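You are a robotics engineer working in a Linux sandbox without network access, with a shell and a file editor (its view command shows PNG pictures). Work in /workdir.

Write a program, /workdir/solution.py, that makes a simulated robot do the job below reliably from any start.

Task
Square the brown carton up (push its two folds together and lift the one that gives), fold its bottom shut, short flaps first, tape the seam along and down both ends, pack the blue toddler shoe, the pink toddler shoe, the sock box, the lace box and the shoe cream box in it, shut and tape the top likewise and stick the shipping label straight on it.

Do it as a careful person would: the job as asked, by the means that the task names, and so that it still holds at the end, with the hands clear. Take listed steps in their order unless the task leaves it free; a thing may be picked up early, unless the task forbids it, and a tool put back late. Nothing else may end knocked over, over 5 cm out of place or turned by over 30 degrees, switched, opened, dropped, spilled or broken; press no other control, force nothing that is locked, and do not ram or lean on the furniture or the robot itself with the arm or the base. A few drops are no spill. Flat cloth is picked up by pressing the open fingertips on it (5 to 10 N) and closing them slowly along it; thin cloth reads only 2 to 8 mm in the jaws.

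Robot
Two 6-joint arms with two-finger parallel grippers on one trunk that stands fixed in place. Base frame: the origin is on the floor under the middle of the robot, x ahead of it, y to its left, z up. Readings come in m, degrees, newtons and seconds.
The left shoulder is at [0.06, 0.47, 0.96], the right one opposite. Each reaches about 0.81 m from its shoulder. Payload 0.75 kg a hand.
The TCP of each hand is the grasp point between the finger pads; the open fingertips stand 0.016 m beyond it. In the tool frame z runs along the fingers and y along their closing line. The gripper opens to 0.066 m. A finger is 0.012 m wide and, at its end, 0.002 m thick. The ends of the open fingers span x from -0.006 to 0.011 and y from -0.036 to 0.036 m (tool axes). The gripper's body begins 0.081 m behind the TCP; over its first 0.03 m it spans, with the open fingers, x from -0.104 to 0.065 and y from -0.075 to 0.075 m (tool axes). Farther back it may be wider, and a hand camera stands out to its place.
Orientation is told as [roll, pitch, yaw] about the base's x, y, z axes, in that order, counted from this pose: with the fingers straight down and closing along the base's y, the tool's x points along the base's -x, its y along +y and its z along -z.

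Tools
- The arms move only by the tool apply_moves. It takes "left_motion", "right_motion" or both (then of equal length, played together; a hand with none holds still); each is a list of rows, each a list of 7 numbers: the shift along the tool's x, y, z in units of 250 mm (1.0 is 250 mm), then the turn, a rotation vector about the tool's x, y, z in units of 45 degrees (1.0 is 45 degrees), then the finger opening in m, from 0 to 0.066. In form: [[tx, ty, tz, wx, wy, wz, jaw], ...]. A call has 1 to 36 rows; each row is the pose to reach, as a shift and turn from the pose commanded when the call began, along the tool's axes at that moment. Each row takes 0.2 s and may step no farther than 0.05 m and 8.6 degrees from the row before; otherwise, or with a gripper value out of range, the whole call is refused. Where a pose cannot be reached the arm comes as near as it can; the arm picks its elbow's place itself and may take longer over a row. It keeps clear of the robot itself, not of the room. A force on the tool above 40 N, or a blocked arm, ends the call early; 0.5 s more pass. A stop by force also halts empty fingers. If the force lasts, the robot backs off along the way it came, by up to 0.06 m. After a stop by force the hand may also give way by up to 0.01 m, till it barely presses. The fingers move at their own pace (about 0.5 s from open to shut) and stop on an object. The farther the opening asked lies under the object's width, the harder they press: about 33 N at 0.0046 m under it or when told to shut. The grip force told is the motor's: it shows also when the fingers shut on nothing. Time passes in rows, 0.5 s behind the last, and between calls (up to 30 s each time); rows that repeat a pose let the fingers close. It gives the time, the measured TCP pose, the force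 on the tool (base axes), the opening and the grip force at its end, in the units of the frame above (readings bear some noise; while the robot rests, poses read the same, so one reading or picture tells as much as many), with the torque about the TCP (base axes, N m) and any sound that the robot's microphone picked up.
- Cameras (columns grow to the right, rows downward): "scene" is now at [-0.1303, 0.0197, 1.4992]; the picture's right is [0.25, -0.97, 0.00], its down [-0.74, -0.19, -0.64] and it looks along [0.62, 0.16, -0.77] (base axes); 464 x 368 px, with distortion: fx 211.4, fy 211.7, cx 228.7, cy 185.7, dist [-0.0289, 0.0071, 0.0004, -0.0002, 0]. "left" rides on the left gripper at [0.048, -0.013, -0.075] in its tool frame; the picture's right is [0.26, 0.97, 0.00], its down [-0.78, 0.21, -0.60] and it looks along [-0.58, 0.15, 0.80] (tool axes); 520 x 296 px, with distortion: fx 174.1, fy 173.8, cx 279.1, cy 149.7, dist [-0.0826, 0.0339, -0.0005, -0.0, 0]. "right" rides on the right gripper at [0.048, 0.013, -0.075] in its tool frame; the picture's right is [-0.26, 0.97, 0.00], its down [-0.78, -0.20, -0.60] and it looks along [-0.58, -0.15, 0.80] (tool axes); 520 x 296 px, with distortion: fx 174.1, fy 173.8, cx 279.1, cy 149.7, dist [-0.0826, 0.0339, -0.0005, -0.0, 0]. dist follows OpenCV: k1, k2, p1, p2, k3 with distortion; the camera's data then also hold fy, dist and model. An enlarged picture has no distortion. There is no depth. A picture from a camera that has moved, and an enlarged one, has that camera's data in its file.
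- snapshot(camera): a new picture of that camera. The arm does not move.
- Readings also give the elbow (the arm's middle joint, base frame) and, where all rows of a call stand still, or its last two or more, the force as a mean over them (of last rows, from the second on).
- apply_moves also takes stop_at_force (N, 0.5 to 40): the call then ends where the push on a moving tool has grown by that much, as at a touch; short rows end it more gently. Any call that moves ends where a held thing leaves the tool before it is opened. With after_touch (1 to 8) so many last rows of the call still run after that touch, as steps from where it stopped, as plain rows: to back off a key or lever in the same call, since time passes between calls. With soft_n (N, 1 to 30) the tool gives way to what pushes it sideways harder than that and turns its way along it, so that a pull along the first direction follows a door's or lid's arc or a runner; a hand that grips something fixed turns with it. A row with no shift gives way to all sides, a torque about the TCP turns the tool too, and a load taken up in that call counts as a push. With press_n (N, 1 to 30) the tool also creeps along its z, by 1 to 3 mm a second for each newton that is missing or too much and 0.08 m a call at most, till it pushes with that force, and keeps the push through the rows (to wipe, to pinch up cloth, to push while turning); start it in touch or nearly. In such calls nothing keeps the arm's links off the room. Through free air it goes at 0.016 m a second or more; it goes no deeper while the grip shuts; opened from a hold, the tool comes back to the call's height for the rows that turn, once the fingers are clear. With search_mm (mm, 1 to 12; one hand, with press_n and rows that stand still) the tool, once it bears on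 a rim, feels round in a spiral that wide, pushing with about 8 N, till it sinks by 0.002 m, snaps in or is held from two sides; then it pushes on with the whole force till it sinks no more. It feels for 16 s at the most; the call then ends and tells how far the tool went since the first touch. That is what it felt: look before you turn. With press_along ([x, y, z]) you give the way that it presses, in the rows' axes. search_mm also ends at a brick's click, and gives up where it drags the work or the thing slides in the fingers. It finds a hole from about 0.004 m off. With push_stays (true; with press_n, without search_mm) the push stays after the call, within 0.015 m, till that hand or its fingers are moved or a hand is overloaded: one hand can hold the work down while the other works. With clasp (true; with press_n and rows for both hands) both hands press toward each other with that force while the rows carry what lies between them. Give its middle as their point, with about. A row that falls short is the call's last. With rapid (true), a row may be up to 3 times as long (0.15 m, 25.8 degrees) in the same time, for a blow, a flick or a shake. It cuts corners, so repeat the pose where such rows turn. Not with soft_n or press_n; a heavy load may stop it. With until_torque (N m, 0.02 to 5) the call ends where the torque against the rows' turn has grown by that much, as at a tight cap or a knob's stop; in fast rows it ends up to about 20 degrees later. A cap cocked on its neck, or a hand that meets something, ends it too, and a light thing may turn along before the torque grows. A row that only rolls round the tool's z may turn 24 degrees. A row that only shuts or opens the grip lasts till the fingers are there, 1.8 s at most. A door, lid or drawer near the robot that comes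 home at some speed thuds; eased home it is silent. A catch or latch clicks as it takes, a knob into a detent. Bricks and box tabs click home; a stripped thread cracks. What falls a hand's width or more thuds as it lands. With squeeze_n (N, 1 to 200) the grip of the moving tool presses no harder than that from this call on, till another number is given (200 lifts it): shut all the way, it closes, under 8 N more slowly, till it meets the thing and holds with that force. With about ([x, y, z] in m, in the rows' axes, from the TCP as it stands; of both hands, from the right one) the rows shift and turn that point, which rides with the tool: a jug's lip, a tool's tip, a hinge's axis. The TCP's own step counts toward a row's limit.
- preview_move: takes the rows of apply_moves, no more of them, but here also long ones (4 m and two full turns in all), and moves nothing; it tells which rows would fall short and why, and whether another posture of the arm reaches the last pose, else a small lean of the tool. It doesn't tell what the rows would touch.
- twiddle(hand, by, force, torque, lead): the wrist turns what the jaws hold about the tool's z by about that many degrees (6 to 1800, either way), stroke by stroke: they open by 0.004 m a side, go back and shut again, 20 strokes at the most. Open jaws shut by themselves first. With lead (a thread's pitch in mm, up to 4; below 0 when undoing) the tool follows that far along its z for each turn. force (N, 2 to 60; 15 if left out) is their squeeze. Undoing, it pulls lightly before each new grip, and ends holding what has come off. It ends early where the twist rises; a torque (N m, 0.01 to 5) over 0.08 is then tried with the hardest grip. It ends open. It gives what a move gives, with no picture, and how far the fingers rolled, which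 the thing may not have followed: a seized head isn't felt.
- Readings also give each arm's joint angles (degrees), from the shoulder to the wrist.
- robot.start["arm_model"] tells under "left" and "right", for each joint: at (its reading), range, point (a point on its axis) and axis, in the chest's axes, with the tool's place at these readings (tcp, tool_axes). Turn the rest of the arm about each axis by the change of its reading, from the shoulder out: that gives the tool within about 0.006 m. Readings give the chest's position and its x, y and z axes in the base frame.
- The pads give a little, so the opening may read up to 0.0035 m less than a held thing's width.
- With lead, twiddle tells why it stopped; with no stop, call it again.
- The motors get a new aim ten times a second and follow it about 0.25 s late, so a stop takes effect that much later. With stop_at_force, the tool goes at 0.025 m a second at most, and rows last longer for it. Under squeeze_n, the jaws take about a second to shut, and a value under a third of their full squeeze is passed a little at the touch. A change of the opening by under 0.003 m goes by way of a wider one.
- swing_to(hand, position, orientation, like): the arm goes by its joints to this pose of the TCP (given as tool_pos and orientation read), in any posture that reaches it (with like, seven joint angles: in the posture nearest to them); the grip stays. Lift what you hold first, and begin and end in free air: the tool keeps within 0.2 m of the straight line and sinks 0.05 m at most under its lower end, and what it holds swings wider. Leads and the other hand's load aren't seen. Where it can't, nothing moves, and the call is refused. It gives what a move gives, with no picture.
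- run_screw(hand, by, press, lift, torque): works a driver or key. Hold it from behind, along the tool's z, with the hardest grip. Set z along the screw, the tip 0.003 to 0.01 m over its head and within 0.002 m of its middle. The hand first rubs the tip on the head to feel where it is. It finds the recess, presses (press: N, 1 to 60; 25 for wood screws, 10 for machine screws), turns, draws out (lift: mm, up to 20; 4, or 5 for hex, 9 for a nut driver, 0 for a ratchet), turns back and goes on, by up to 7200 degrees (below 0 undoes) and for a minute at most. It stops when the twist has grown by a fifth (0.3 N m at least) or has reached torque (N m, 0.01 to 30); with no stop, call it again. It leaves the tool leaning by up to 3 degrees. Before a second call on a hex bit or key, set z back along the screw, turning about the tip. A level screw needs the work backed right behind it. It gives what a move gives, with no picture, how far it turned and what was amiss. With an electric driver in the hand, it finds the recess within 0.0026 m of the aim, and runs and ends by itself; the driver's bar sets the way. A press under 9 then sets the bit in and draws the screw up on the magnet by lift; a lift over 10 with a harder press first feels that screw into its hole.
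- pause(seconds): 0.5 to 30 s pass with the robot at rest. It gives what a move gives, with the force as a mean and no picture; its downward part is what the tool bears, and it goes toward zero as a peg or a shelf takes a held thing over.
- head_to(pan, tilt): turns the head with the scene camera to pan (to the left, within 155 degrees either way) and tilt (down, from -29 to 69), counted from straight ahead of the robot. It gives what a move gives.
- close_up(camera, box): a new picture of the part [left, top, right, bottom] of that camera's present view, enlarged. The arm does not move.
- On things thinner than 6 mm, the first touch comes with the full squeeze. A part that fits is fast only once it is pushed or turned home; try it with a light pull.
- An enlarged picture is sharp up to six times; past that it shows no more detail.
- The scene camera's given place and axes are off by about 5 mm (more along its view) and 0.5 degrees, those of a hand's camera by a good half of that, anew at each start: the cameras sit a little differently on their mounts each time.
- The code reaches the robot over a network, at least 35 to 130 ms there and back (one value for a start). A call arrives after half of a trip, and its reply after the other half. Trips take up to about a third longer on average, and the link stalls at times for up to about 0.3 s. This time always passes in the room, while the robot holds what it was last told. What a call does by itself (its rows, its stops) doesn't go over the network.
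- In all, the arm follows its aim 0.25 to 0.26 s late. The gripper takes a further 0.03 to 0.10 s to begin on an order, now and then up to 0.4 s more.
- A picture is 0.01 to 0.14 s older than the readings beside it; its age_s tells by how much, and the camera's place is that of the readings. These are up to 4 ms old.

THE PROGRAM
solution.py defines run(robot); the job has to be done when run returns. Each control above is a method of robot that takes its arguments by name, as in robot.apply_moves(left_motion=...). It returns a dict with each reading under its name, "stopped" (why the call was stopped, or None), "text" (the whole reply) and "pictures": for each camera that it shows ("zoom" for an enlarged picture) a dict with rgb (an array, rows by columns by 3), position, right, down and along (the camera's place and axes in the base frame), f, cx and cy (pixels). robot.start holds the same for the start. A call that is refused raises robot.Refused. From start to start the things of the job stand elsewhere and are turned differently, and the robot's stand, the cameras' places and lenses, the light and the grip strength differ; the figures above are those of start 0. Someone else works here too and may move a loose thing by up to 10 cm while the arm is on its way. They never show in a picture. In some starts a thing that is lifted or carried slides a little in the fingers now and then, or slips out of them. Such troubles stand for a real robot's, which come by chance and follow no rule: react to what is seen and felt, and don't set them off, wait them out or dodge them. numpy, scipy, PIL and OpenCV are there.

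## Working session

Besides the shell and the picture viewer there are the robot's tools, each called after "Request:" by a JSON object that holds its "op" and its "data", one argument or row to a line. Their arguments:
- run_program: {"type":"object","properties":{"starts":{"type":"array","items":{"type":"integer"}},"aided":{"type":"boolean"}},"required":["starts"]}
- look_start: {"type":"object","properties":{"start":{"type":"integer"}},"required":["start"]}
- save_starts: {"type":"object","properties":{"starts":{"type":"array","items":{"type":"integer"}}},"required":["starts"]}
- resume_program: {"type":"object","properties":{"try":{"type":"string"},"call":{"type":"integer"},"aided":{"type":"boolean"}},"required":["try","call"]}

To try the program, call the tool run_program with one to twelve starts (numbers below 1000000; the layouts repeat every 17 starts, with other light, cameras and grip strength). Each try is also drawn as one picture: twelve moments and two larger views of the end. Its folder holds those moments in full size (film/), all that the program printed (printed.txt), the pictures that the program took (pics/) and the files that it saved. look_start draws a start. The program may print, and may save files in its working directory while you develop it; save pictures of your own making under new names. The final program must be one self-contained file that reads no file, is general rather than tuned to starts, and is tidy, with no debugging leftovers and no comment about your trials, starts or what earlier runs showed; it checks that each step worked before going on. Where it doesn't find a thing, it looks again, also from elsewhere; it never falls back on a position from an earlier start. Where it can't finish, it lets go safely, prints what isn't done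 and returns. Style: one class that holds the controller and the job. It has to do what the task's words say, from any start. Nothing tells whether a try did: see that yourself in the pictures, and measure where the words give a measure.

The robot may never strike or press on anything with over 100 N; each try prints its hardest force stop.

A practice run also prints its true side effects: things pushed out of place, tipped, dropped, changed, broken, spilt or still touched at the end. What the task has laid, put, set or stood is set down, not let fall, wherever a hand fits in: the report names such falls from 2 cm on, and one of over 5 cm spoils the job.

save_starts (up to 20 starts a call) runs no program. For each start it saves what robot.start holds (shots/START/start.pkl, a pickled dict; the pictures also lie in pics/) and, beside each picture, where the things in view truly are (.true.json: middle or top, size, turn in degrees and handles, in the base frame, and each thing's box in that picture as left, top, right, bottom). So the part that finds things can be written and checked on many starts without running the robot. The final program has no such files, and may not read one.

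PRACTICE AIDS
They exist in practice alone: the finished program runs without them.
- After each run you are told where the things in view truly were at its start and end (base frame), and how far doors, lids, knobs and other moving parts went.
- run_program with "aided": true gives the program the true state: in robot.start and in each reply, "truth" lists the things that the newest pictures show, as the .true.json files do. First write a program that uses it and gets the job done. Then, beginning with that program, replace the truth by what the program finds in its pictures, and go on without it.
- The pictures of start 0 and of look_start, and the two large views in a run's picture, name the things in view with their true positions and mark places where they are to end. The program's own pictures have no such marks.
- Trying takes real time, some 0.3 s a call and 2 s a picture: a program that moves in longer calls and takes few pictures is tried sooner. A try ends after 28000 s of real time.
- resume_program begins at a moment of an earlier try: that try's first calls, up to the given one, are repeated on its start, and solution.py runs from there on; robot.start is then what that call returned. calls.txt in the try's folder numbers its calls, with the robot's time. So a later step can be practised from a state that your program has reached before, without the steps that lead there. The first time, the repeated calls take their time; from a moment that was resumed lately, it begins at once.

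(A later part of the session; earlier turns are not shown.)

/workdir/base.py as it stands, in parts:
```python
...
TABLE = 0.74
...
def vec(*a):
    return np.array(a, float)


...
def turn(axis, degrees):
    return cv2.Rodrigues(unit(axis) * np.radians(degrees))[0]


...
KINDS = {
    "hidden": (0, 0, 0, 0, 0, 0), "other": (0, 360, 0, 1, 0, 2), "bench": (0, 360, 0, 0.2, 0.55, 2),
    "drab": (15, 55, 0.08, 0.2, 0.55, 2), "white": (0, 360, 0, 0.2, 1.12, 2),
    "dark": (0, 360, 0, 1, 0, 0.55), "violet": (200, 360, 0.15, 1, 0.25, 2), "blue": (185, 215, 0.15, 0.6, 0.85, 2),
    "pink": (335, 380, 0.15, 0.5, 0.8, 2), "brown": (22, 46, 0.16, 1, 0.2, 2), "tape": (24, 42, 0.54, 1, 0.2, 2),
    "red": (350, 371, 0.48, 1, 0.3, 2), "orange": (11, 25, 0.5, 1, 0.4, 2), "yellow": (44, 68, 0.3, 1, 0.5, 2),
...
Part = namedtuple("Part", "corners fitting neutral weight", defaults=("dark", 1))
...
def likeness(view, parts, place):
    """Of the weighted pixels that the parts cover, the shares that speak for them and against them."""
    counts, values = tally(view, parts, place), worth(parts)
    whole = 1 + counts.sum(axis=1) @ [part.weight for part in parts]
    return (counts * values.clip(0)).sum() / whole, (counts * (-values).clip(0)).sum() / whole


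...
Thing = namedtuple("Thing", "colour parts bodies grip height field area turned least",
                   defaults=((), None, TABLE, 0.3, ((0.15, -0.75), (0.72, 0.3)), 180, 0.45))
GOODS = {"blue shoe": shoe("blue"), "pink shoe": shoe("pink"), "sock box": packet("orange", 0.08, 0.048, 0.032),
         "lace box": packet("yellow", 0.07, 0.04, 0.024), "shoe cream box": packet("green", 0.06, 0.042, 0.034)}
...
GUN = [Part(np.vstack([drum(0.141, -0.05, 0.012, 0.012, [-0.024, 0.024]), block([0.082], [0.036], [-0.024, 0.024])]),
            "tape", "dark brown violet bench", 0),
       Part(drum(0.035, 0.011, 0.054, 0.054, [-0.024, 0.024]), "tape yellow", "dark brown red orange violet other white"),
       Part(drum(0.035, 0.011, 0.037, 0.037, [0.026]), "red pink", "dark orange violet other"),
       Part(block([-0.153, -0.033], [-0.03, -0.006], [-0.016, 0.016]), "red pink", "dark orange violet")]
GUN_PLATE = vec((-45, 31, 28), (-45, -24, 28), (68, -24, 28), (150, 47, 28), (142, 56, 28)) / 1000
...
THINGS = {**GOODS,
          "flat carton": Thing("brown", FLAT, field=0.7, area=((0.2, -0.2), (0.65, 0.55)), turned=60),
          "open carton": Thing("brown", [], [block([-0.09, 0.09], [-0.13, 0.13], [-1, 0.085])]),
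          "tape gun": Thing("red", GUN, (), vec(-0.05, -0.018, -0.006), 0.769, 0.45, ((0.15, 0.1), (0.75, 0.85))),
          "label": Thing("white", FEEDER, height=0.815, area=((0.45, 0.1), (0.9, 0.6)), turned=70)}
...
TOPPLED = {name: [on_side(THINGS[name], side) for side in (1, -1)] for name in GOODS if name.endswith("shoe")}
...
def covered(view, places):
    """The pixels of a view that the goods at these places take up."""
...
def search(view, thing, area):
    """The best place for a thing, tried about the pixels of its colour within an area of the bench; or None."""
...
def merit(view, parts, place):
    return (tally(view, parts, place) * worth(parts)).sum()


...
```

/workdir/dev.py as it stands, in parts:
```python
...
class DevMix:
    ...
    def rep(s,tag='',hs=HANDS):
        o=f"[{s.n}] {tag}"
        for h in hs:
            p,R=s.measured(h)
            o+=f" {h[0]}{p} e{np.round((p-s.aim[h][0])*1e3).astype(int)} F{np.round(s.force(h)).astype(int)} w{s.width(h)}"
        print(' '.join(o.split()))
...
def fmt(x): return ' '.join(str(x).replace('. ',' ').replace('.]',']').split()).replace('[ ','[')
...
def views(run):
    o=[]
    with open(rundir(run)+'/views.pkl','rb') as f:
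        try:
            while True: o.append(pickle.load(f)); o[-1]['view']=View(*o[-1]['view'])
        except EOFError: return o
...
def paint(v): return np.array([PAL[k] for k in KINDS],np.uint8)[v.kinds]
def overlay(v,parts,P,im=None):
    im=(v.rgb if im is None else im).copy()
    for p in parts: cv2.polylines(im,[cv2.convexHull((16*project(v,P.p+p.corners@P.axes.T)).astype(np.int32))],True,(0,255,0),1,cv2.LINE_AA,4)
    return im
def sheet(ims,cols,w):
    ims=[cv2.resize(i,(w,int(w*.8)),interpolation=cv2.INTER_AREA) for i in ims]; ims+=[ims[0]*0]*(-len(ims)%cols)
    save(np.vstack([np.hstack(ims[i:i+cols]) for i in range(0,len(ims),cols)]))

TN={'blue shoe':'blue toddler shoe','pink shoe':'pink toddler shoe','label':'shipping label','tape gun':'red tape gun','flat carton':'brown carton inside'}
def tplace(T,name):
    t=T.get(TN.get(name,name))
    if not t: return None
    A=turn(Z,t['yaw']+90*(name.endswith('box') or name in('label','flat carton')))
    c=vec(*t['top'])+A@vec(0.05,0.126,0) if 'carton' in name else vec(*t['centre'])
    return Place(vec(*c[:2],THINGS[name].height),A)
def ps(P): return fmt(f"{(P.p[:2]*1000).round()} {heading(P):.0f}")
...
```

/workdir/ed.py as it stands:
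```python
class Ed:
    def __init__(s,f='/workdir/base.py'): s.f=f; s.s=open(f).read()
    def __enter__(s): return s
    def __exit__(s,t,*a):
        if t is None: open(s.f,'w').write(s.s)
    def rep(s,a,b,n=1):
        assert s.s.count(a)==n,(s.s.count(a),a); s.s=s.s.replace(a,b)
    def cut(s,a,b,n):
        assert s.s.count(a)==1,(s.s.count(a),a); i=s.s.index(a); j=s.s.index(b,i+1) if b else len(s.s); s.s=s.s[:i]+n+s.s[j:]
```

```bash
cd /workdir; cat dev.py; nproc; free -g; ls runs | tail -20
```

```text
import sys,os,time,pickle,glob,json
import numpy as np, cv2, warnings; warnings.simplefilter("ignore")
from base import *
from lib import proj,ray,onz,loadpic
np.set_printoptions(precision=3,suppress=True,linewidth=160)
class DevMix:
    n=0; truth={}; seen={}
    def __init__(s,robot):
        s.extra=('scene' not in robot.start.get('pictures',{}))+('left_tool_pos' not in robot.start)
        if 'scene' not in robot.start.get('pictures',{}): robot.start.setdefault('pictures',{}).update(robot.snapshot(camera='scene')['pictures'])
        if 'left_tool_pos' not in robot.start: robot.start.update({k:v for k,v in robot.pause(seconds=0.5).items() if k!='pictures'})
        super().__init__(robot)
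    def call(s,name,**k):
        s.dump(); r=super().call(name,**k); s.n+=1
        if r.get('truth'): s.truth={t['name']:t for t in r['truth']}; s.seen={**s.seen,**s.truth}
        if r.get('stopped'): print('STOP',s.n,r['stopped'][:90])
        for k,v in r.items():
            if 'hear' in k and set(str(v))<=set('rip, '): print('r'*str(v).count('rip'),end=' ')
            elif 'reach' in k or 'sound' in k or 'hear' in k: print('!!',s.n,k[:10],str(v)[:110])
        return r
    def force(s,h): return np.array(s.reading[h+'_wrist_force'])
    def dump(s):
        if getattr(s.robot,'dry',0)!=1:
            with open('state2.pkl','ab') as f: pickle.dump((s.n,{k:v for k,v in s.__dict__.items() if k not in('robot','reading','sc','scene','extra')},{k:v for k,v in s.reading.items() if k not in('pictures','text')}),f)
    def look(s,point,width,*a):
        v=super().look(point,width,*a)
        if getattr(s.robot,'dry',0)!=1:
            with open('views.pkl','ab') as f: pickle.dump(dict(n=s.n,who=sys._getframe(1).f_code.co_name,view=tuple(v),truth=s.truth,q={h:s.joints(h) for h in HANDS},held=tuple(s.held or ()),box=tuple(s.box or ()),point=point),f)
        return v
    def restore(s,run,call):
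        s.__dict__.update(state_at(run,call)[1]); s.n=call+s.extra; s.aim={h:Pose(*a) for h,a in s.aim.items()}
    def rep(s,tag='',hs=HANDS):
        o=f"[{s.n}] {tag}"
        for h in hs:
            p,R=s.measured(h)
            o+=f" {h[0]}{p} e{np.round((p-s.aim[h][0])*1e3).astype(int)} F{np.round(s.force(h)).astype(int)} w{s.width(h)}"
        print(' '.join(o.split()))
    def tru(s,tag='',names=('brown carton','brown carton inside')):
        T=s.truth; o=[]
        for n,t in sorted(T.items()):
            if 'now' in t and abs(t['now'])>0.6: o.append(''.join(w[0] for w in n.split()[2:])+f"={t['now']:.0f}")
        for n in names:
            if n in T: o.append(f"{n.split()[-1]}{T[n].get('centre',T[n].get('top'))} y{T[n]['yaw']:.0f} t{T[n].get('tilt','')}")
        print(f'[{s.n}]',tag,' '.join(o))
    def snap(s,cam='scene'): return s.call('snapshot',camera=cam)['pictures'][cam]
    def at(s,P,size,cam='scene'):
        P=np.asarray(P,float)
        if cam=='scene':
            if not hasattr(s,'sc'): s.sc=s.snap()
            pic=s.sc; W,H=464,368
        else:
            p,R=s.measured(cam); g=SIDE[cam]
            pic=dict(position=p+R@vec(0.048,-0.013*g,-0.075),right=R@vec(0.26*g,0.97,0),down=R@vec(-0.78,0.21*g,-0.6),along=R@vec(-0.58,0.15*g,0.8),f=174.1,cx=279.1,cy=149.7); W,H=520,296
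        u,v=proj(pic,P); w=min(size/2/np.linalg.norm(P-pic['position'])*pic['f'],W/2-1); h=w*H/W
        u=np.clip(u,w,W-w); v=np.clip(v,h,H-h)
        return s.call('close_up',camera=cam,box=[int(b) for b in (u-w,v-h,u+w,v+h)])['pictures']['zoom']
class Dev(DevMix,Packer): pass
def states(run):
    o=[]
    with open(glob.glob(rundir(run)+'/state*.pkl')[0],'rb') as f:
        try:
            while True: o.append(pickle.load(f))
        except EOFError: return o
class Dry:
    dry=1
    class Refused(Exception): pass
    def __init__(s,start=14,reading=None):
        s.start=pickle.load(open(f'/workdir/shots/{start}/start.pkl','rb')); s.start.update(reading or {}); s.start={k:v for k,v in s.start.items() if k!='heard' and 'reach' not in k}; s.start['stopped']=None; s.r=dict(s.start)
    ymax=0
    def put(s,h,p,R,q):
        if h=='left': s.ymax=max(s.ymax,0.5+0.3*np.sin(np.radians(-q[1]))*np.sin(np.radians(q[0])),(p+HAND@R.T)[:,1].max(),forward(h,q)[2][4][0][1]+0.04)
        s.r=dict(s.r); s.r[h+'_tool_pos']=list(p); s.r[h+'_orientation']=Rot.from_matrix(R@DOWN).as_euler('xyz',degrees=True); s.r[h+'_joint angles']=np.insert(q,2,0)
    def swing_to(s,hand,position,orientation,like):
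        p,R=vec(*position),Rot.from_euler('xyz',orientation,degrees=True).as_matrix()@DOWN; s.put(hand,p,R,nearest(hand,p,R,np.delete(like,2))); return s.r
    def apply_moves(s,**k):
        for h in HANDS:
            if h+'_motion' in k:
                p0=np.array(s.r[h+'_tool_pos']); R0=Rot.from_euler('xyz',s.r[h+'_orientation'],degrees=True).as_matrix()@DOWN; q=np.delete(s.r[h+'_joint angles'],2)
                for w in np.array(k[h+'_motion']):
                    p=p0+R0@w[:3]*0.25; R=R0@Rot.from_rotvec(w[3:6]*45,degrees=True).as_matrix(); q=nearest(h,p,R,q)
                s.put(h,p,R,q); s.r[h+'_gripper_width']=w[6]
                if os.environ.get('Q'): print('  q',h[0],q.astype(int))
        return s.r
    def pause(s,**k): return s.r
    def head_to(s,**k): return dict(s.r,pictures=s.start['pictures'])
    def snapshot(s,camera): return {'pictures':s.start['pictures']}
    def close_up(s,camera,box): return {'pictures':{'zoom':s.start['pictures'][camera]}}
def true_carton(T):
    """middle, axes (length toward the left wall, front->back, bottom->top), rack angle"""
    g=lambda n:T.get('brown carton '+n)
    W={w:g(w+' wall') for w in ('left','right','back') if g(w+' wall')}
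    phi=[180-t['now'] if w=='back' else t['now'] for w,t in W.items()]
    phi=phi[0] if phi else 90.
    c,s=cs(phi); d=vec(-c,s,0); n=vec(s,c,0)
    A=[];B=[]
    loc={'left':0.125*X,'right':-0.125*X,'back':0.085*d,'front':-0.085*d}; out={'left':n,'right':-n,'back':Y,'front':-Y}
    for w,t in W.items(): A.append(loc[w]+0.00175*out[w]);B.append(t['centre'])
    for w in loc:
        for e,sg in (('bottom',-1),('top',1)):
            t=g(f'{w} {e} flap')
            if t:
                a=loc[w]+0.00175*out[w]+sg*Z*(0.052 if w in('left','right') else 0.0555); ax=np.cross(sg*Z,-out[w])
                for k in (-0.08,0.08): A.append(a+k*ax); B.append(vec(*t['pivot'])+k*vec(*t['axis']))
    A=np.array(A);B=np.array(B)
    R=Rot.align_vectors(B-B.mean(0),A-A.mean(0))[0].as_matrix(); p=B.mean(0)-R@A.mean(0)
    return p,R,phi,np.abs(A@R.T+p-B).max()
def _tc(s,tag=''):
    try:
        p,R,phi,e=true_carton(s.truth)
        s.tru(f"{tag} c{p} yaw{np.degrees(np.arctan2(-R[0,0],R[1,0])):.0f} ax{np.round(R[:,2],2)}",()); return p,R
    except Exception as e: print('no truth'); return vec(0.36,0.1,0.88),np.column_stack([Y,X,-Z])
DevMix.tc=_tc
def both(L): return {h:[o[h] for o in L] for h in L[0]}
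def state_at(run,call):
    if os.path.exists(rundir(run)+'/state2.pkl'): return [s for s in states(run) if s[0]==call][-1]
    L=[l.split() for l in open(rundir(run)+'/calls.txt')]
    later=sum(int(l[0])>call and l[3] not in('snapshot','close_up') for l in L)-(L[-1][3]=='head_to')
    return states(run)[-1-later+('092' in rundir(run))]
def rundir(run): return glob.glob('/workdir/runs/%03d*'%run)[0] if isinstance(run,int) else '/workdir/runs/'+run
def dry(run,call): return Dry(int(rundir(run).split('start')[1])%17,state_at(run,call)[2])
def _see(b,t,p=1,C=vec(0.38,0.08,0.92),size=0.6):
    if p: b.at(C,size)
    b.rep(); c,R=b.tc(t); return c,turn(Z,np.degrees(np.arctan2(-R[0,0],R[1,0])))
DevMix.see=_see
def true_gun(T):
    t=T['red tape gun']; c=vec(*t['centre']); d=vec(*t['handles'][0])-c; best=[]
    def res(x):
        R=Rot.from_rotvec(x).as_matrix()
        return np.r_[(R@vec(-0.0933,-0.017,0)-d)*1000,np.degrees(np.arccos(np.clip(R[2,2],-1,1)))-t['tilt'],(np.abs(R[2])@t['size']-np.ptp(t['foot_top_z']))*500]
    return c,res
def _tg(b,tag='',guess=None):
    if 'red tape gun' not in b.truth or isinstance(b.robot,Dry): return
    c,res=true_gun(b.truth); p,T=b.measured('left')
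    r=least_squares(res,Rot.from_matrix(T@b.held[1]).as_rotvec()); R=Rot.from_rotvec(r.x).as_matrix(); P=c+R@vec(0.141,-0.05,0)
    print(' '.join(f"[{b.n}] {tag} roller{P} u{R[:,0].round(2)} w{R[:,2].round(2)} inhand{(T.T@(P-p)*1000).round()} {Rot.from_matrix(DOWN.T@T.T@R).as_rotvec(degrees=True).round()} fit{r.cost:.0f}".split()))
    return T.T@(P-p),T.T@R
DevMix.tg=_tg
def _gunkit(b,c,A):
    top=c+0.0573*Z
    def gun(y,z,lean=0,F=(0,0),x=0):
        T=A@turn(X,-lean)@np.column_stack([-Z,-Y,-X])@b.held[1].T
        return Pose(top+A@vec(x,y,z)-T@b.held[0],T,0,3.5*Z+A@vec(0,*F),np.cross(T@b.held[0],A@vec(0,*F)+1.5*Z))
    def see(t,y=-0.12,z=-0.01,p=1,size=0.22):
        if p: b.at(top+A@vec(0,y,z),size)
        if isinstance(b.robot,Dry) or 'red tape gun' not in b.truth: return b.held
        cc,R,phi,_=true_carton(b.truth); g,res=true_gun(b.truth); p,T=b.measured('left'); B=turn(Z,np.degrees(np.arctan2(-R[0,0],R[1,0])))
        W=Rot.from_rotvec(least_squares(res,Rot.from_matrix(T@b.held[1]).as_rotvec()).x).as_matrix(); P=g+W@vec(0.141,-0.05,0); u=B.T@W[:,0]
        fl=[t['now'] for n,t in b.truth.items() if 'flap' in n and ('front' in n or 'back' in n) and t['now']>20]
        print(' '.join(f"[{b.n}] {t} roller{(B.T@(P-cc-0.0573*Z)*1000).round()} lean{np.degrees(np.arctan2(-u[1],-u[2])):.0f} side{np.degrees(np.arcsin(u[0])):.0f} inhand{(T.T@(P-p)*1000).round()} e{(A.T@(p-b.aim['left'].p)*1000).round()} F{(A.T@b.force('left')).round()} M{(A.T@b.reading['left_wrist_torque']).round(1)} w{b.width('left')} box{(A.T@(cc-c)*1000).round()} {fl}".replace('. ',' ').replace('.]',']').split()))
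        return T.T@(P-p),T.T@W
    return gun,see
DevMix.gunkit=_gunkit
def _cal14(b):
    b.offset={'left':vec(-1.6,-0.4,0.3,3.5,3.2,0),'right':vec(0.5,0,-0.1,0.5,0.8,0)}
    for h in HANDS:
        q=nearest(h,*b.aim[h][:2],b.joints(h)); p,R,_=forward(h,q+b.offset[h]); b.aim[h]=b.aim[h]._replace(p=p,axes=R)
DevMix.cal14=_cal14
M14=vec(5,5.5,-5.2,-0.4,-0.6,-0.5)
def loadview(f,mount=np.zeros(6)):
    d=json.load(open(f[:-4]+'.json')); ax=Rot.from_matrix(np.column_stack([d[k] for k in ('right','down','along')])).as_matrix()
    return remounted(View(cv2.imread(f)[...,::-1].copy(),vec(*d['position']),ax,d['f'],vec(d['cx'],d['cy'])),mount)
def ortho(v,c,R,w,h,k=2000):
    g=np.stack(np.meshgrid(np.arange(-w/2,w/2,1/k),np.arange(h/2,-h/2,-1/k)),-1)
    return cv2.remap(v.rgb,project(v,c+g@R[:,:2].T).astype('f'),None,1)
def grid(im,k=2000,d=0.02):
    h,w=im.shape[:2]; im=im.copy()
    for i in range(-20,21):
        col=(0,255,0) if i==0 else (0,160,255); x=int(w/2+i*d*k); y=int(h/2+i*d*k)
        if 0<=x<w: im[::4,x]=col
        if 0<=y<h: im[y,::4]=col
    return im
def save(im): cv2.imwrite('/workdir/pics/a.png',np.ascontiguousarray(im[...,::-1]))

def fmt(x): return ' '.join(str(x).replace('. ',' ').replace('.]',']').split()).replace('[ ','[')
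class TruthMix:
    def tbox(b):
        if any('flap' in n for n in b.truth): b.lastc=true_carton(b.truth)
        c,R,phi,_=b.lastc; y=R[:,0]*np.sign(R[1,0]+R[0,0]); return Place(c+0.0573*Z,turn(Z,np.degrees(np.arctan2(-y[0],y[1])))),R,phi
    def tgun(b):
        g,res=true_gun(b.truth); p,T=b.measured('left')
        W=Rot.from_rotvec(least_squares(res,Rot.from_matrix(T@b.held[1]).as_rotvec()).x).as_matrix(); return g+W@GUN_ROLLER,W
    def note(b,tag,box=None):
        if isinstance(b.robot,Dry): print(' ',tag,b.joints('left').astype(int),b.joints('right').astype(int)); return
        b.at(vec(0.38,0.1,0.88),0.6); o=f'[{b.n}] {tag}'
        try:
            B,R,phi=b.tbox(); t=f" box{(B.p*1000).round()} {heading(B):.0f} tilt{np.degrees(np.arccos(abs(R[2,2]))):.0f} rack{phi:.0f} "
            e='top' if R[2,2]>0 else 'bottom'; t+=' '.join(f"{w[0]}{b.truth[n]['now']:.0f}" for w in ('left','right','front','back') if (n:=f'brown carton {w} {e} flap') in b.truth)
            o+=t*(t!=getattr(b,'lastt','')); b.lastt=t
        except Exception: B=Place(0*X,np.eye(3))
        for h in HANDS[:1 if box else 2]: o+=f" {h[0].upper()} e{(B.axes.T@(b.measured(h)[0]-b.aim[h].p)*1000).round()} F{(B.axes.T@b.force(h)).round()} w{b.width(h)*1000:.0f}"
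        if box and 'red tape gun' in b.truth:
            P,W=b.tgun(); u=B.axes.T@W[:,0]; p,T=b.measured('left')
            o+=f" roller{(B.axes.T@(P-B.p)*1000).round()} lean{np.degrees(np.arctan2(-u[1],-u[2])):.0f} side{np.degrees(np.arcsin(u[0])):.0f} inhand{(T.T@(P-p)*1000).round()} M{(B.axes.T@b.reading['left_wrist_torque'])[0]:.2f} w{b.width('left')*1000:.1f}"
        print(fmt(o))
class Stub:
    def find_gun(b):
        if isinstance(b.robot,Dry): return Place(vec(0.479,0.416,0.769),turn(Z,10))
        b.snap(); t=b.seen.get('red tape gun',dict(centre=(0.479,0.416,0.769),yaw=10)); return Place(vec(*t['centre']),turn(Z,t['yaw']))
    def find_roller(b):
        if isinstance(b.robot,Dry): return b.held
        b.snap(); P,W=b.tgun(); p,T=b.measured('left'); return Place(T.T@(P-p),T.T@W)
    def find_label(b):
        if isinstance(b.robot,Dry): return Place(vec(0.685,0.235,0.815),np.eye(3))
        b.snap(); t=b.seen['shipping label']; return Place(vec(*t['centre']),turn(Z,t['yaw']+90))
    def show(b,label):
        if isinstance(b.robot,Dry): return b.note('label')
        b.at(b.aim['left'].p+0.04*b.aim['left'].axes[:,2],0.3); t=b.truth.get('shipping label',{})
        print(fmt(f"[{b.n}] tip{b.measured('left')[0]+0.016*b.measured('left')[1][:,2]} F{b.force('left').round()} w{b.width('left')} {t.get('centre')} y{t.get('yaw')} t{t.get('tilt')} {t.get('foot_top_z')}"))
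    def find_box(b,guess):
        if isinstance(b.robot,Dry): return guess
        b.at(guess.p,0.6); return b.tbox()[0]
class Aided(Stub,TruthMix,DevMix,Packer): pass

def guarded(f):
    def g(robot):
        try: f(robot)
        except Exception as e:
            import traceback; print('ERR',repr(e)[:300],[f'{x.name}:{x.lineno}' for x in traceback.extract_tb(e.__traceback__)][1:])
    return g

def views(run):
    o=[]
    with open(rundir(run)+'/views.pkl','rb') as f:
        try:
            while True: o.append(pickle.load(f)); o[-1]['view']=View(*o[-1]['view'])
        except EOFError: return o
PAL=dict(drab=(190,180,140),other=(0,255,255),bench=(150,150,150),white=(255,255,255),dark=(0,0,0),violet=(90,0,160),blue=(80,160,255),pink=(255,150,200),brown=(150,110,50),tape=(255,170,0),red=(255,0,0),orange=(255,90,0),yellow=(255,255,0),green=(0,200,0),hidden=(0,70,70),grey=(80,80,80))
def paint(v): return np.array([PAL[k] for k in KINDS],np.uint8)[v.kinds]
def overlay(v,parts,P,im=None):
    im=(v.rgb if im is None else im).copy()
    for p in parts: cv2.polylines(im,[cv2.convexHull((16*project(v,P.p+p.corners@P.axes.T)).astype(np.int32))],True,(0,255,0),1,cv2.LINE_AA,4)
    return im
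def sheet(ims,cols,w):
    ims=[cv2.resize(i,(w,int(w*.8)),interpolation=cv2.INTER_AREA) for i in ims]; ims+=[ims[0]*0]*(-len(ims)%cols)
    save(np.vstack([np.hstack(ims[i:i+cols]) for i in range(0,len(ims),cols)]))

TN={'blue shoe':'blue toddler shoe','pink shoe':'pink toddler shoe','label':'shipping label','tape gun':'red tape gun','flat carton':'brown carton inside'}
def tplace(T,name):
    t=T.get(TN.get(name,name))
    if not t: return None
    A=turn(Z,t['yaw']+90*(name.endswith('box') or name in('label','flat carton')))
    c=vec(*t['top'])+A@vec(0.05,0.126,0) if 'carton' in name else vec(*t['centre'])
    return Place(vec(*c[:2],THINGS[name].height),A)
def ps(P): return fmt(f"{(P.p[:2]*1000).round()} {heading(P):.0f}")
class Log(TruthMix,DevMix,Packer):
    """real perception; prints how it compares with the truth (aided runs)"""
    def note(b,tag,*a):
        if tag not in b.quiet: super().note(tag,*a)
    quiet=('shorts','astride','pinch','stood','out','right','left')
    def note_push(b,push):
        if not push: return
        b.snap()
        if 'red tape gun' not in b.truth: return print(push,end='; ')
        B=b.tbox()[0]; P,W=b.tgun(); W=B.axes.T@W; u=W[:,0]; p,T=b.measured('left')
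        print(fmt(f"{push}{(B.axes.T@(P-B.p)*1000).round()}t{np.degrees(np.arcsin(W[1,2])):.0f} h{(T.T@(P-p)*1000).round()[:2]}M{-B.axes[:,0]@b.reading['left_wrist_torque']:.2f};"),end=' ')
    def note_hold(b,view,model,x): print(' hold',fmt(x.round()),fmt(np.round(likeness(view,*model(x)),2)))
    def note_glance(b,name,view,place):
        l=b.places[name]; print(' glance',fmt(((place.p-l.p)[:2]*1000).round()),round(angle_between(place.axes,l.axes)),fmt(np.round(likeness(view,THINGS[name].parts,place),2)))
    def find(b,name):
        P=super().find(name); T=tplace(b.truth,name)
        if T and (np.linalg.norm(P.p-T.p)>0.012 or abs((heading(P)-heading(T)+90)%180-90)>6): print(f'[{b.n}] OFF',name,ps(P),'true',ps(T))
        return P
    def pick(b,name):
        print(f'[{b.n}] pick',name,ps(b.places[name]),fmt('%.0f %s'%b.best_hold(name,b.places[name]))); return super().pick(name)
    def plan_room(b,*a): n,P=super().plan_room(*a); print(' to',P and ps(P)); return n,P
    def find_tube(b): P,r=super().find_tube(); print(' tube',ps(P),round(r)); return P,r
    def note_goods(b):
        b.at(b.box.p,0.4); B=b.tbox()[0]
        print(fmt(' goods '+' '.join(f"{n[:4]}{(B.axes.T@(vec(*t['centre'])-B.p)*1000).round()} t{t.get('tilt',0)}" for n in GOODS if n not in b.places and (t:=b.truth.get(TN.get(n,n))))))
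    def note_label(b,view,want,seen):
        t=b.truth.get('shipping label'); B=b.tbox()[0] if t else None
        print(fmt(f" label off{(want.axes.T@(seen.p-want.p)*1000).round()} {heading(seen)-heading(want):.0f} {np.round(likeness(view,LABEL,seen),2)}"+(f" true{(B.axes.T@(vec(*t['centre'])-B.p)*1000).round()} {(t['yaw']-heading(B)+45)%90-45:.0f} t{t.get('tilt')}" if t else '')))
    def attempt(b,words,method,*a):
        def m(*a):
            assert b.reading['time_s']<1900,'LATE'
            try: method(*a)
            except Exception as e:
                import traceback; print(f'[{b.n}] FAIL',[f'{x.name}:{x.lineno}' for x in traceback.extract_tb(e.__traceback__)][1:-1]); b.note('fail'); raise
        return super().attempt(words,m,*a)
    def find_box(b,*f):
        P=super().find_box(*f); o=''
        if any('flap' in n for n in b.truth): o=ps(b.tbox()[0])
        if o: T=b.tbox()[0]; print(fmt(f" berr{(T.axes.T@(P.p-T.p)*1000)[:2].round()}{heading(P)-heading(T):+.0f}"+(f' {b.flaps.round()}' if len(f)>1 else '')),end=' ')
        return P
    def find_roller(b):
        super().find_roller(); o=''
        if 'red tape gun' in b.truth: P,W=b.tgun(); p,T=b.measured('left'); o=f"{(T.T@(P-p)*1000).round()} {angle_between(W,T@b.held.axes):.0f}"
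        print(fmt(f' held {(b.held.p*1000).round()} true {o}'))
class DryJob(Log):
    def calibrate(b): b.park(*HANDS)
    def look(b,*a): return None
    def approach(b,h,name,go): go(b.places[name]); return b.places[name]
    def width(b,h): return 0.022
    def measured(b,h): return b.aim[h][:2] if hasattr(b,'aim') and b.aim[h].push.any() else super().measured(h)
    def tip_of(b,h): return b.aim[h].p+0.016*b.aim[h].axes[:,2]
    def note(b,*a):
        if os.environ.get('Q'): super().note(*a)
    def find(b,name):
        if name not in b.places: b.places[name]=tplace(b.T,name)
        return b.places[name]
    def find_tube(b): b.k=getattr(b,'k',-1)+1; return b.places['flat carton'],-6
    def find_box(b,*f): b.flaps=np.zeros(4); return b.box
    def find_roller(b): b.held=Place(vec(.141,.032,.131),turn(Y,-5)@GUN_SLANT.T)
    def note_goods(b): pass
    def check_hold(b): pass
    def note_label(b,*a): pass
    def note_push(b,*a): pass
    def roll(b,*a,**k): super().roll(*a,**k); b.heard+='snap'*int(a[0][0]==0.17); return 'rip'
    def plan_room(b,*a):
        b.look=lambda *a:b.room; P=super().plan_room(*a); del b.look; return P
def job(robot,first=0,last=99,AT=None,extra=None,retry=False,before=None):
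    import contextlib,traceback
    b=Log(robot); err=None
    if AT: b.restore(*AT)
    if before: before(b)
    for h in HANDS: robot.start['pictures'].setdefault(h,dict(rgb=np.zeros((296,520,3))))
    with open('log.txt','w',buffering=1) as o, contextlib.redirect_stdout(o):
        try:
            for i,(w,f,*a) in list(enumerate(b.steps()))[first:last+1]:
                print(f'== {i} @{b.n}')
                if not retry: f(*a)
                elif not b.attempt(w,f,*a): raise RuntimeError(f'step {i}')
            if extra: extra(b)
        except Exception as e: err=f"ERR {repr(e)[:200]} {[f'{x.name}:{x.lineno}' for x in traceback.extract_tb(e.__traceback__)][1:]}"; print(err)
    b.dump(); print((err or 'END')[:60],b.n)
def jobs(robot,run,D,**k):
    s=int(os.getcwd().split('start')[1]); call,first,last,*bf=D[s]
    job(robot,first,last,(f'{run}_start{s}',call),before=bf[0] if bf else None,**k)
rd=lambda f:cv2.imread(f)[...,::-1].copy()
zooms=lambda r:sorted(glob.glob(rundir(r)+'/pics/*zoom.png'),key=lambda f:int(os.path.basename(f).split('_')[0]))
def quick(b,run=None):
    """take over the calibration of an earlier try on this start"""
    s=int(os.getcwd().split('start')[1]); d=states(f'{run or (122 if s in (102,108,111,116) else 124)}_start{s}')[-1][1]
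    b.park(*HANDS); b.call('head_to',pan=3,tilt=50); b.mount,b.offset,b.bench=d['mount'],d['offset'],d['bench']
    b.scene=remounted(as_view(b.snap()),b.mount); b.aim={h:Pose(*b.measured(h),b.aim[h].jaw) for h in HANDS}
def topple(b,name,side):
    for k in range(3):
        P=b.find_in_reach(name); g=side
        def at(a,up=0):
            pt=vec(-0.035,-0.026*g,0.004)+turn(X,a*g)@vec(0,0.046*g,0.056-0.006*k)
            return tip(within(P,*pt)+up*Z,aimed(bearing(P.p-SHOULDER['right']),80),0)
        b.swing(right=at(-8,0.1)); b.move(right=[at(a) for a in range(-8,110,13)],step=0.008); b.move(right=at(109,0.1)); b.park('right'); b.snap()
        if b.truth[TN[name]].get('tilt',0)>50: break
    b.fallen.add(name)
def tt(b,name):
    b.snap(); t=b.truth.get(TN.get(name,name),{}); L=[THINGS[name]]+TOPPLED.get(name,[])
    print(f'[{b.n}]',name,'lie',[i for i,x in enumerate(L) if x is b.things[name]],ps(b.places[name]),'true',t.get('centre'),t.get('yaw'),t.get('tilt'),b.width('right'))
2
               total        used        free      shared  buff/cache   available
Mem:               3           0           3           0           0           3
Swap:              0           0           0
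124_start115
124_start118
124_start119
125_start103
125_start105
125_start106
125_start107
125_start109
125_start110
125_start112
125_start114
125_start115
125_start116
125_start118
125_start119
126_start109
126_start110
126_start112
126_start114
126_start118
```

```bash
cd /workdir; export OMP_NUM_THREADS=1; head -c 900 runs/126_start110/calls.txt; echo; cat > t1.py <<'E'
from dev import *
for r in ('126_start110','126_start114'):
    V=views(r); last=None
    for i,v in enumerate(V):
        t=v['truth'].get('red tape gun')
        if t and t.get('tilt',0)>30:
            s=str((t['centre'],t['tilt']))
            if s!=last: print(r,i,v['n'],v['who'],{k:t[k] for k in t if k not in('name','box')})
            last=s
E
python t1.py | cut -c1-330 | head -20
```

```text
1 4.2 s apply_moves
2 5.0 s swing_to
3 5.7 s swing_to
4 6.9 s pause
5 8.0 s head_to
6 8.1 s snapshot
7 8.1 s close_up
8 8.7 s close_up
9 11.8 s apply_moves
10 12.9 s pause
11 13.0 s close_up
12 13.5 s close_up
13 16.5 s apply_moves
14 17.6 s pause
15 17.7 s close_up
16 18.3 s close_up
17 22.8 s apply_moves
18 24.0 s pause
19 25.9 s apply_moves
20 27.1 s pause
21 27.1 s snapshot
22 27.2 s close_up
23 29.1 s apply_moves
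24 30.2 s apply_moves
25 33.1 s apply_moves
26 34.0 s apply_moves
27 36.0 s apply_moves
28 40.0 s apply_moves
29 41.1 s pause
30 41.2 s close_up
31 41.8 s close_up
32 49.2 s apply_moves
33 50.3 s pause
34 52.5 s apply_moves
35 53.6 s pause
36 53.7 s snapshot
37 53.7 s close_up
38 55.6 s apply_moves
39 57.0 s apply_moves
40 62.6 s apply_moves
41 68.0 s apply_moves
42 71.8 s apply_moves
43 72.9 s apply_moves
44 74.9 s apply_moves
45 76.0 s apply_moves
46 77.0 s apply_moves
47
126_start110 16 78 approach {'centre': [0.4, 0.486, 0.822], 'size': [0.307, 0.125, 0.058], 'yaw': 6.0, 'tilt': 90, 'foot_top_z': [0.686, 0.957], 'handles': [[0.331, 0.479, 0.887]]}
126_start110 19 86 find {'centre': [0.33, 0.479, 0.794], 'size': [0.307, 0.125, 0.058], 'yaw': 6.0, 'tilt': 90, 'foot_top_z': [0.693, 0.894], 'handles': [[0.236, 0.47, 0.786]]}
126_start110 25 99 find {'centre': [0.33, 0.479, 0.793], 'size': [0.307, 0.125, 0.058], 'yaw': 6.0, 'tilt': 90, 'foot_top_z': [0.692, 0.895], 'handles': [[0.236, 0.47, 0.785]]}
126_start110 71 180 find {'centre': [0.393, 0.441, 0.789], 'size': [0.307, 0.125, 0.058], 'yaw': 38.0, 'tilt': 90, 'foot_top_z': [0.676, 0.903], 'handles': [[0.319, 0.383, 0.772]]}
126_start114 16 72 approach {'centre': [0.495, 0.536, 0.827], 'size': [0.307, 0.125, 0.058], 'yaw': -21.0, 'tilt': 90, 'foot_top_z': [0.671, 0.983], 'handles': [[0.449, 0.554, 0.908]]}
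```

```bash
cd /workdir; export OMP_NUM_THREADS=1; cat > t1.py <<'E'
from dev import *
ims=[]
for r,I in (('126_start110',(13,14,15,16,19,71)),('126_start114',(14,15,16))):
    V=views(r)
    for i in I: ims.append(V[i]['view'].rgb); print(r,i,V[i]['n'],V[i]['who'])
sheet(ims,3,420)
E
python t1.py; ./lg 126_start114 30 | cut -c1-200
```

```text
126_start110 13 62 find
126_start110 14 71 find
126_start110 15 72 find
126_start110 16 78 approach
126_start110 19 86 find
126_start110 71 180 find
126_start114 14 65 find
126_start114 15 66 find
126_start114 16 72 approach
126_start114
 glance [0 3] 1 [0.8 0.04]
 glance [-2 0] 1 [0.84 0.04]
[54] tape gun lie [0] [497 544] 32 true None None None 0.066
 glance [101 -44] 4 [0 0.51]
 glance [320 -50] 41 [0 0.05]
ERR RuntimeError("the tape gun's handle is not in the fingers") ['<lambda>:17', 'put_gun_back:1484', 'right_gun:1472', 'slide_gun:1458', 'grip_gun:1436', 'demand:517']
[90] tape gun lie [1] [535 566] -107 true None None None 0.066
 glance [188 -34] 43 [0 0.76]
 glance [279 -39] 47 [0 0.44]
ERR RuntimeError("the tape gun's handle is not in the fingers") ['<lambda>:17', 'put_gun_back:1484', 'right_gun:1472', 'slide_gun:1458', 'grip_gun:1436', 'demand:517']
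[130] tape gun lie [1] [538 570] -105 true None None None 0.066
```

View /workdir/pics/a.png

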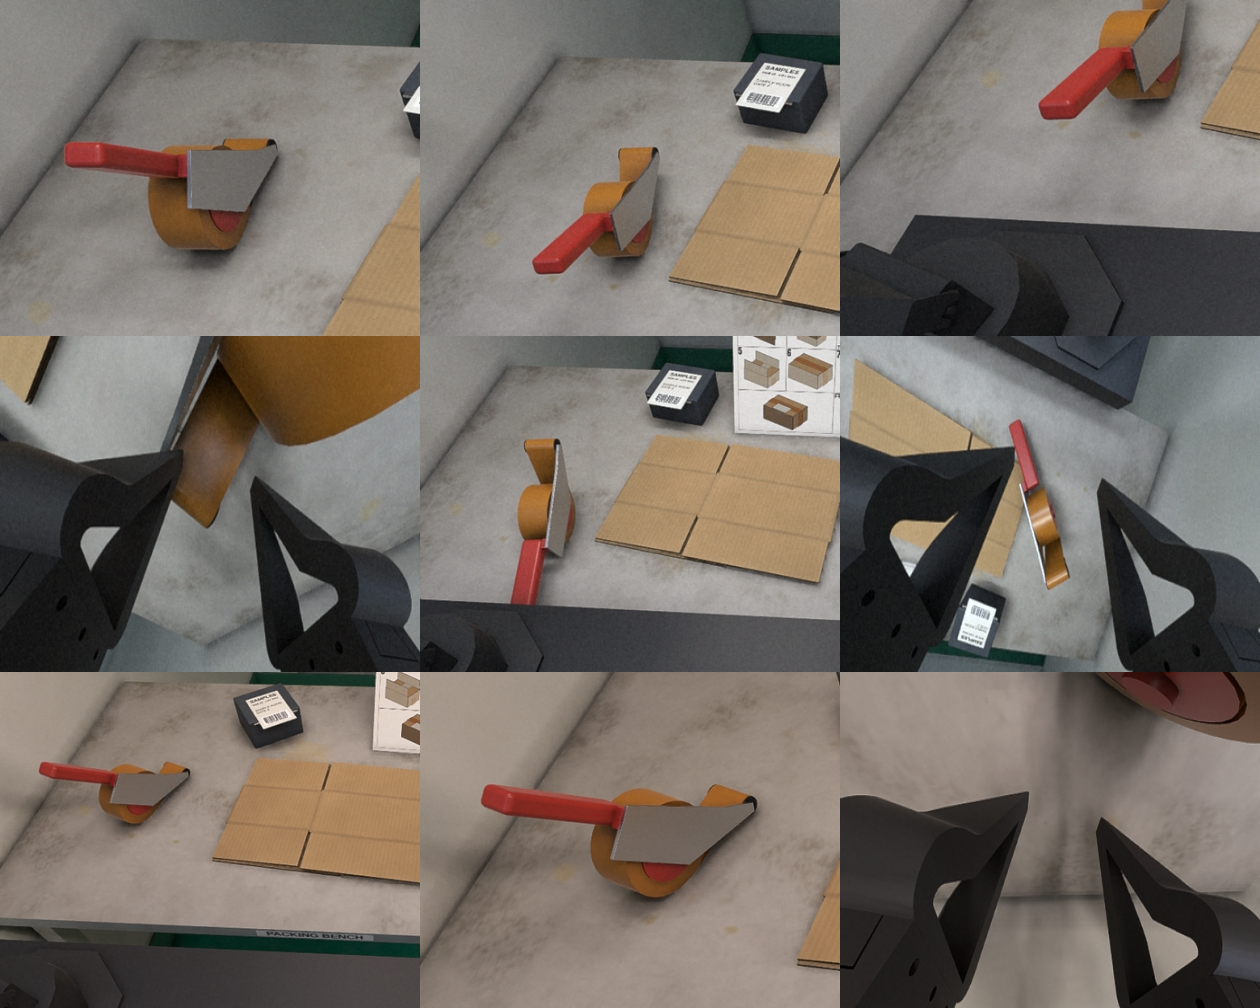

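```bash
cd /workdir; export OMP_NUM_THREADS=1; cp base.py base_r126.py; cat > e1.py <<'E'
from ed import Ed
with Ed() as e:
    e.rep('''def packet(colour''','''def on_edge(side, pitch):
    """The tape gun standing on the rim of its roll, nose down by a pitch; its grip is where a push lays it on its plate."""
    axes = turn(Y, pitch) @ turn(X, -90 * side)
    parts = [GUN[0], GUN[1], Part(GUN_PLATE * (1, -1, -1), "tape", " ".join(KINDS)), GUN[3]]
    return Thing("red", [part._replace(corners=(part.corners - (0.035, 0.011, 0)) @ axes.T) for part in parts],
                 (), vec(0, 0.024 * side, 0.035), TABLE + 0.054, 0.45)


def packet(colour''')
    e.rep('''grip=vec(-0.05, 0.018, -0.006))]
''','''grip=vec(-0.05, 0.018, -0.006)),
                       on_edge(-1, -6), *[on_edge(1, pitch) for pitch in (-17, 10, 33, 48)]]
''')
E
PYTHONPATH=/workdir python e1.py; cat > t1.py <<'E'
from dev import *
L=[THINGS['tape gun']]+TOPPLED['tape gun']
def go(r,i,V):
    v=V[i]; w=v['view']; t=v['truth'].get('red tape gun',{}); o=[]; t0=time.time()
    for th in L:
        P=search(w,th,L[0].area)
        o.append(f"{merit(w,th.parts,P)/1000:.0f}/{likeness(w,th.parts,P)[0]:.2f}{ps(P)}" if P else '-')
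    print(r[-3:],i,t.get('centre'),t.get('yaw'),t.get('tilt'),' | '.join(o),round(time.time()-t0))
for r,I in (('126_start110',(1,13,14,15,19,71)),('126_start114',(1,14,15))):
    V=views(r)
    for i in I: go(r,i,V)
E
python t1.py; grep -l "tape gun is not in" runs/12[24]*/log.txt
```

```text
110 1 None None None 13/0.84[379 551] 18 | 5/0.55[240 417] -120 | 8/0.59[420 545] 13 | 8/0.56[410 537] 18 | 6/0.59[362 516] 29 | 7/0.74[417 538] 27 | 5/0.58[354 536] 59 4
110 13 None None None -2/0.37[579 621] -122 | 4/0.58[598 581] -147 | 2/0.47[539 600] -129 | 4/0.51[519 576] -127 | 1/0.38[493 563] -125 | 2/0.53[548 609] 44 | 7/0.47[535 559] 2 4
110 14 None None None -2/0.29[419 564] -134 | 1/0.55[282 539] 55 | 2/0.45[500 482] -43 | 2/0.38[493 469] -35 | 3/0.41[457 486] -7 | 3/0.50[411 489] 16 | 0/0.33[376 478] 32 3
110 15 None None None -2/0.30[434 556] -158 | 2/0.53[473 496] -151 | 4/0.62[532 529] -20 | 3/0.42[495 468] -36 | 3/0.44[453 484] -8 | 5/0.50[411 488] 15 | 0/0.35[376 478] 34 3
110 19 [0.33, 0.479, 0.794] 6.0 90 2/0.24[182 447] -167 | 2/0.37[249 512] 14 | 3/0.59[400 526] 14 | 3/0.53[382 487] 7 | 3/0.58[346 479] 22 | 2/0.26[98 408] 173 | 2/0.23[118 413] 154 3
110 71 [0.393, 0.441, 0.789] 38.0 90 0/0.19[384 353] 110 | 2/0.63[240 368] 37 | 2/0.65[437 446] 34 | 2/0.58[435 455] 36 | 1/0.53[436 459] 34 | 1/0.43[418 444] 28 | 1/0.38[393 426] 24 3
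114 1 None None None 14/0.87[497 551] -5 | 6/0.64[494 563] 17 | 10/0.62[536 529] -12 | 9/0.55[519 492] -17 | 8/0.59[472 509] 10 | 7/0.77[526 526] 25 | 4/0.56[467 525] 54 4
114 14 None None None -1/0.38[569 644] -118 | 1/0.53[536 567] -106 | 0/0.34[500 546] -131 | 1/0.40[512 537] -115 | 0/0.32[517 532] -91 | 1/0.29[525 523] -53 | 2/0.44[513 533] -16 3
114 15 None None None -2/0.38[570 644] -118 | 3/0.54[537 569] -105 | 0/0.36[530 583] -122 | 2/0.40[516 533] -112 | 2/0.34[516 530] -91 | 2/0.31[523 524] -54 | 7/0.45[512 532] -17 4
```

```bash
cd /workdir; export OMP_NUM_THREADS=1; cat > t2.py <<'E'
from dev import *
for r in ('126_start109','126_start118'):
    V=views(r); seen=set()
    for i,v in enumerate(V):
        if v['who']!='find' or v['view'].f<1500: continue
        for name in ('blue shoe','pink shoe'):
            t=v['truth'].get(TN[name])
            if not t or np.linalg.norm(vec(*t['centre'])[:2]-v['point'][:2])>0.05: continue
            k=(name,tuple(t['centre']))
            if k in seen: continue
            seen.add(k); w=v['view']; o=[]
            others={n:tplace(v['truth'],n) for n in GOODS if n!=name and tplace(v['truth'],n)}
            w=w._replace(kinds=w.kinds*~covered(w,others))
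            for th in [THINGS[name]]+TOPPLED[name]:
                P=search(w,th,v['point'][:2]+0.3*vec([-.3],[.3]))
                o.append(f"{merit(w,th.parts,P)/1000:.0f} {fmt(np.round(likeness(w,th.parts,P),2))}{ps(P)}" if P else '-')
            print(r[-3:],i,name[:4],t['centre'],t['yaw'],t.get('tilt'),' | '.join(o))
E
python t2.py
```

```text
109 1 blue [0.529, -0.207, 0.781] 62.0 0 29 [0.73 0.05][535 -203] 62 | 19 [0.73 0.21][566 -222] 66 | 18 [0.73 0.25][547 -212] -90
109 15 blue [0.611, -0.242, 0.765] 67.0 103 26 [0.69 0.1 ][577 -221] 64 | 28 [0.85 0.1 ][611 -239] 67 | 27 [0.82 0.12][606 -240] -108
109 19 blue [0.542, -0.216, 0.781] 71.0 0 31 [0.75 0.05][548 -213] 72 | 19 [0.73 0.21][581 -229] 74 | 18 [0.7 0.22][535 -205] 107
118 15 blue [0.535, -0.201, 0.765] 31.0 103 19 [0.57 0.1 ][504 -180] -149 | 20 [0.73 0.12][509 -184] -174 | 17 [0.61 0.13][527 -203] -145
118 19 blue [0.534, -0.201, 0.765] 32.0 100 19 [0.61 0.11][509 -177] -150 | 19 [0.74 0.13][509 -184] -174 | 18 [0.64 0.12][526 -203] -147
118 23 blue [0.494, -0.138, 0.781] 35.0 0 28 [0.76 0.04][496 -141] 36 | 17 [0.67 0.15][460 -168] 177 | 16 [0.68 0.25][505 -146] -117
118 29 pink [0.553, -0.304, 0.765] 88.0 103 24 [0.65 0.09][515 -305] -99 | 31 [0.89 0.09][549 -307] 79 | 24 [0.78 0.14][544 -312] -91
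```

```bash
cd /workdir; export OMP_NUM_THREADS=1; cat > t1.py <<'E'
from dev import *
L=[THINGS['tape gun']]+TOPPLED['tape gun']; ims=[]
for r,i,k in (('126_start110',15,5),('126_start110',19,3),('126_start114',15,6)):
    w=views(r)[i]['view']; th=L[k]; P=search(w,th,L[0].area)
    ims+=[overlay(w,th.parts,P),overlay(w,th.parts,P,paint(w))]
sheet(ims[::2]+ims[1::2],3,420)
E
python t1.py
```

```text
(no output)
```

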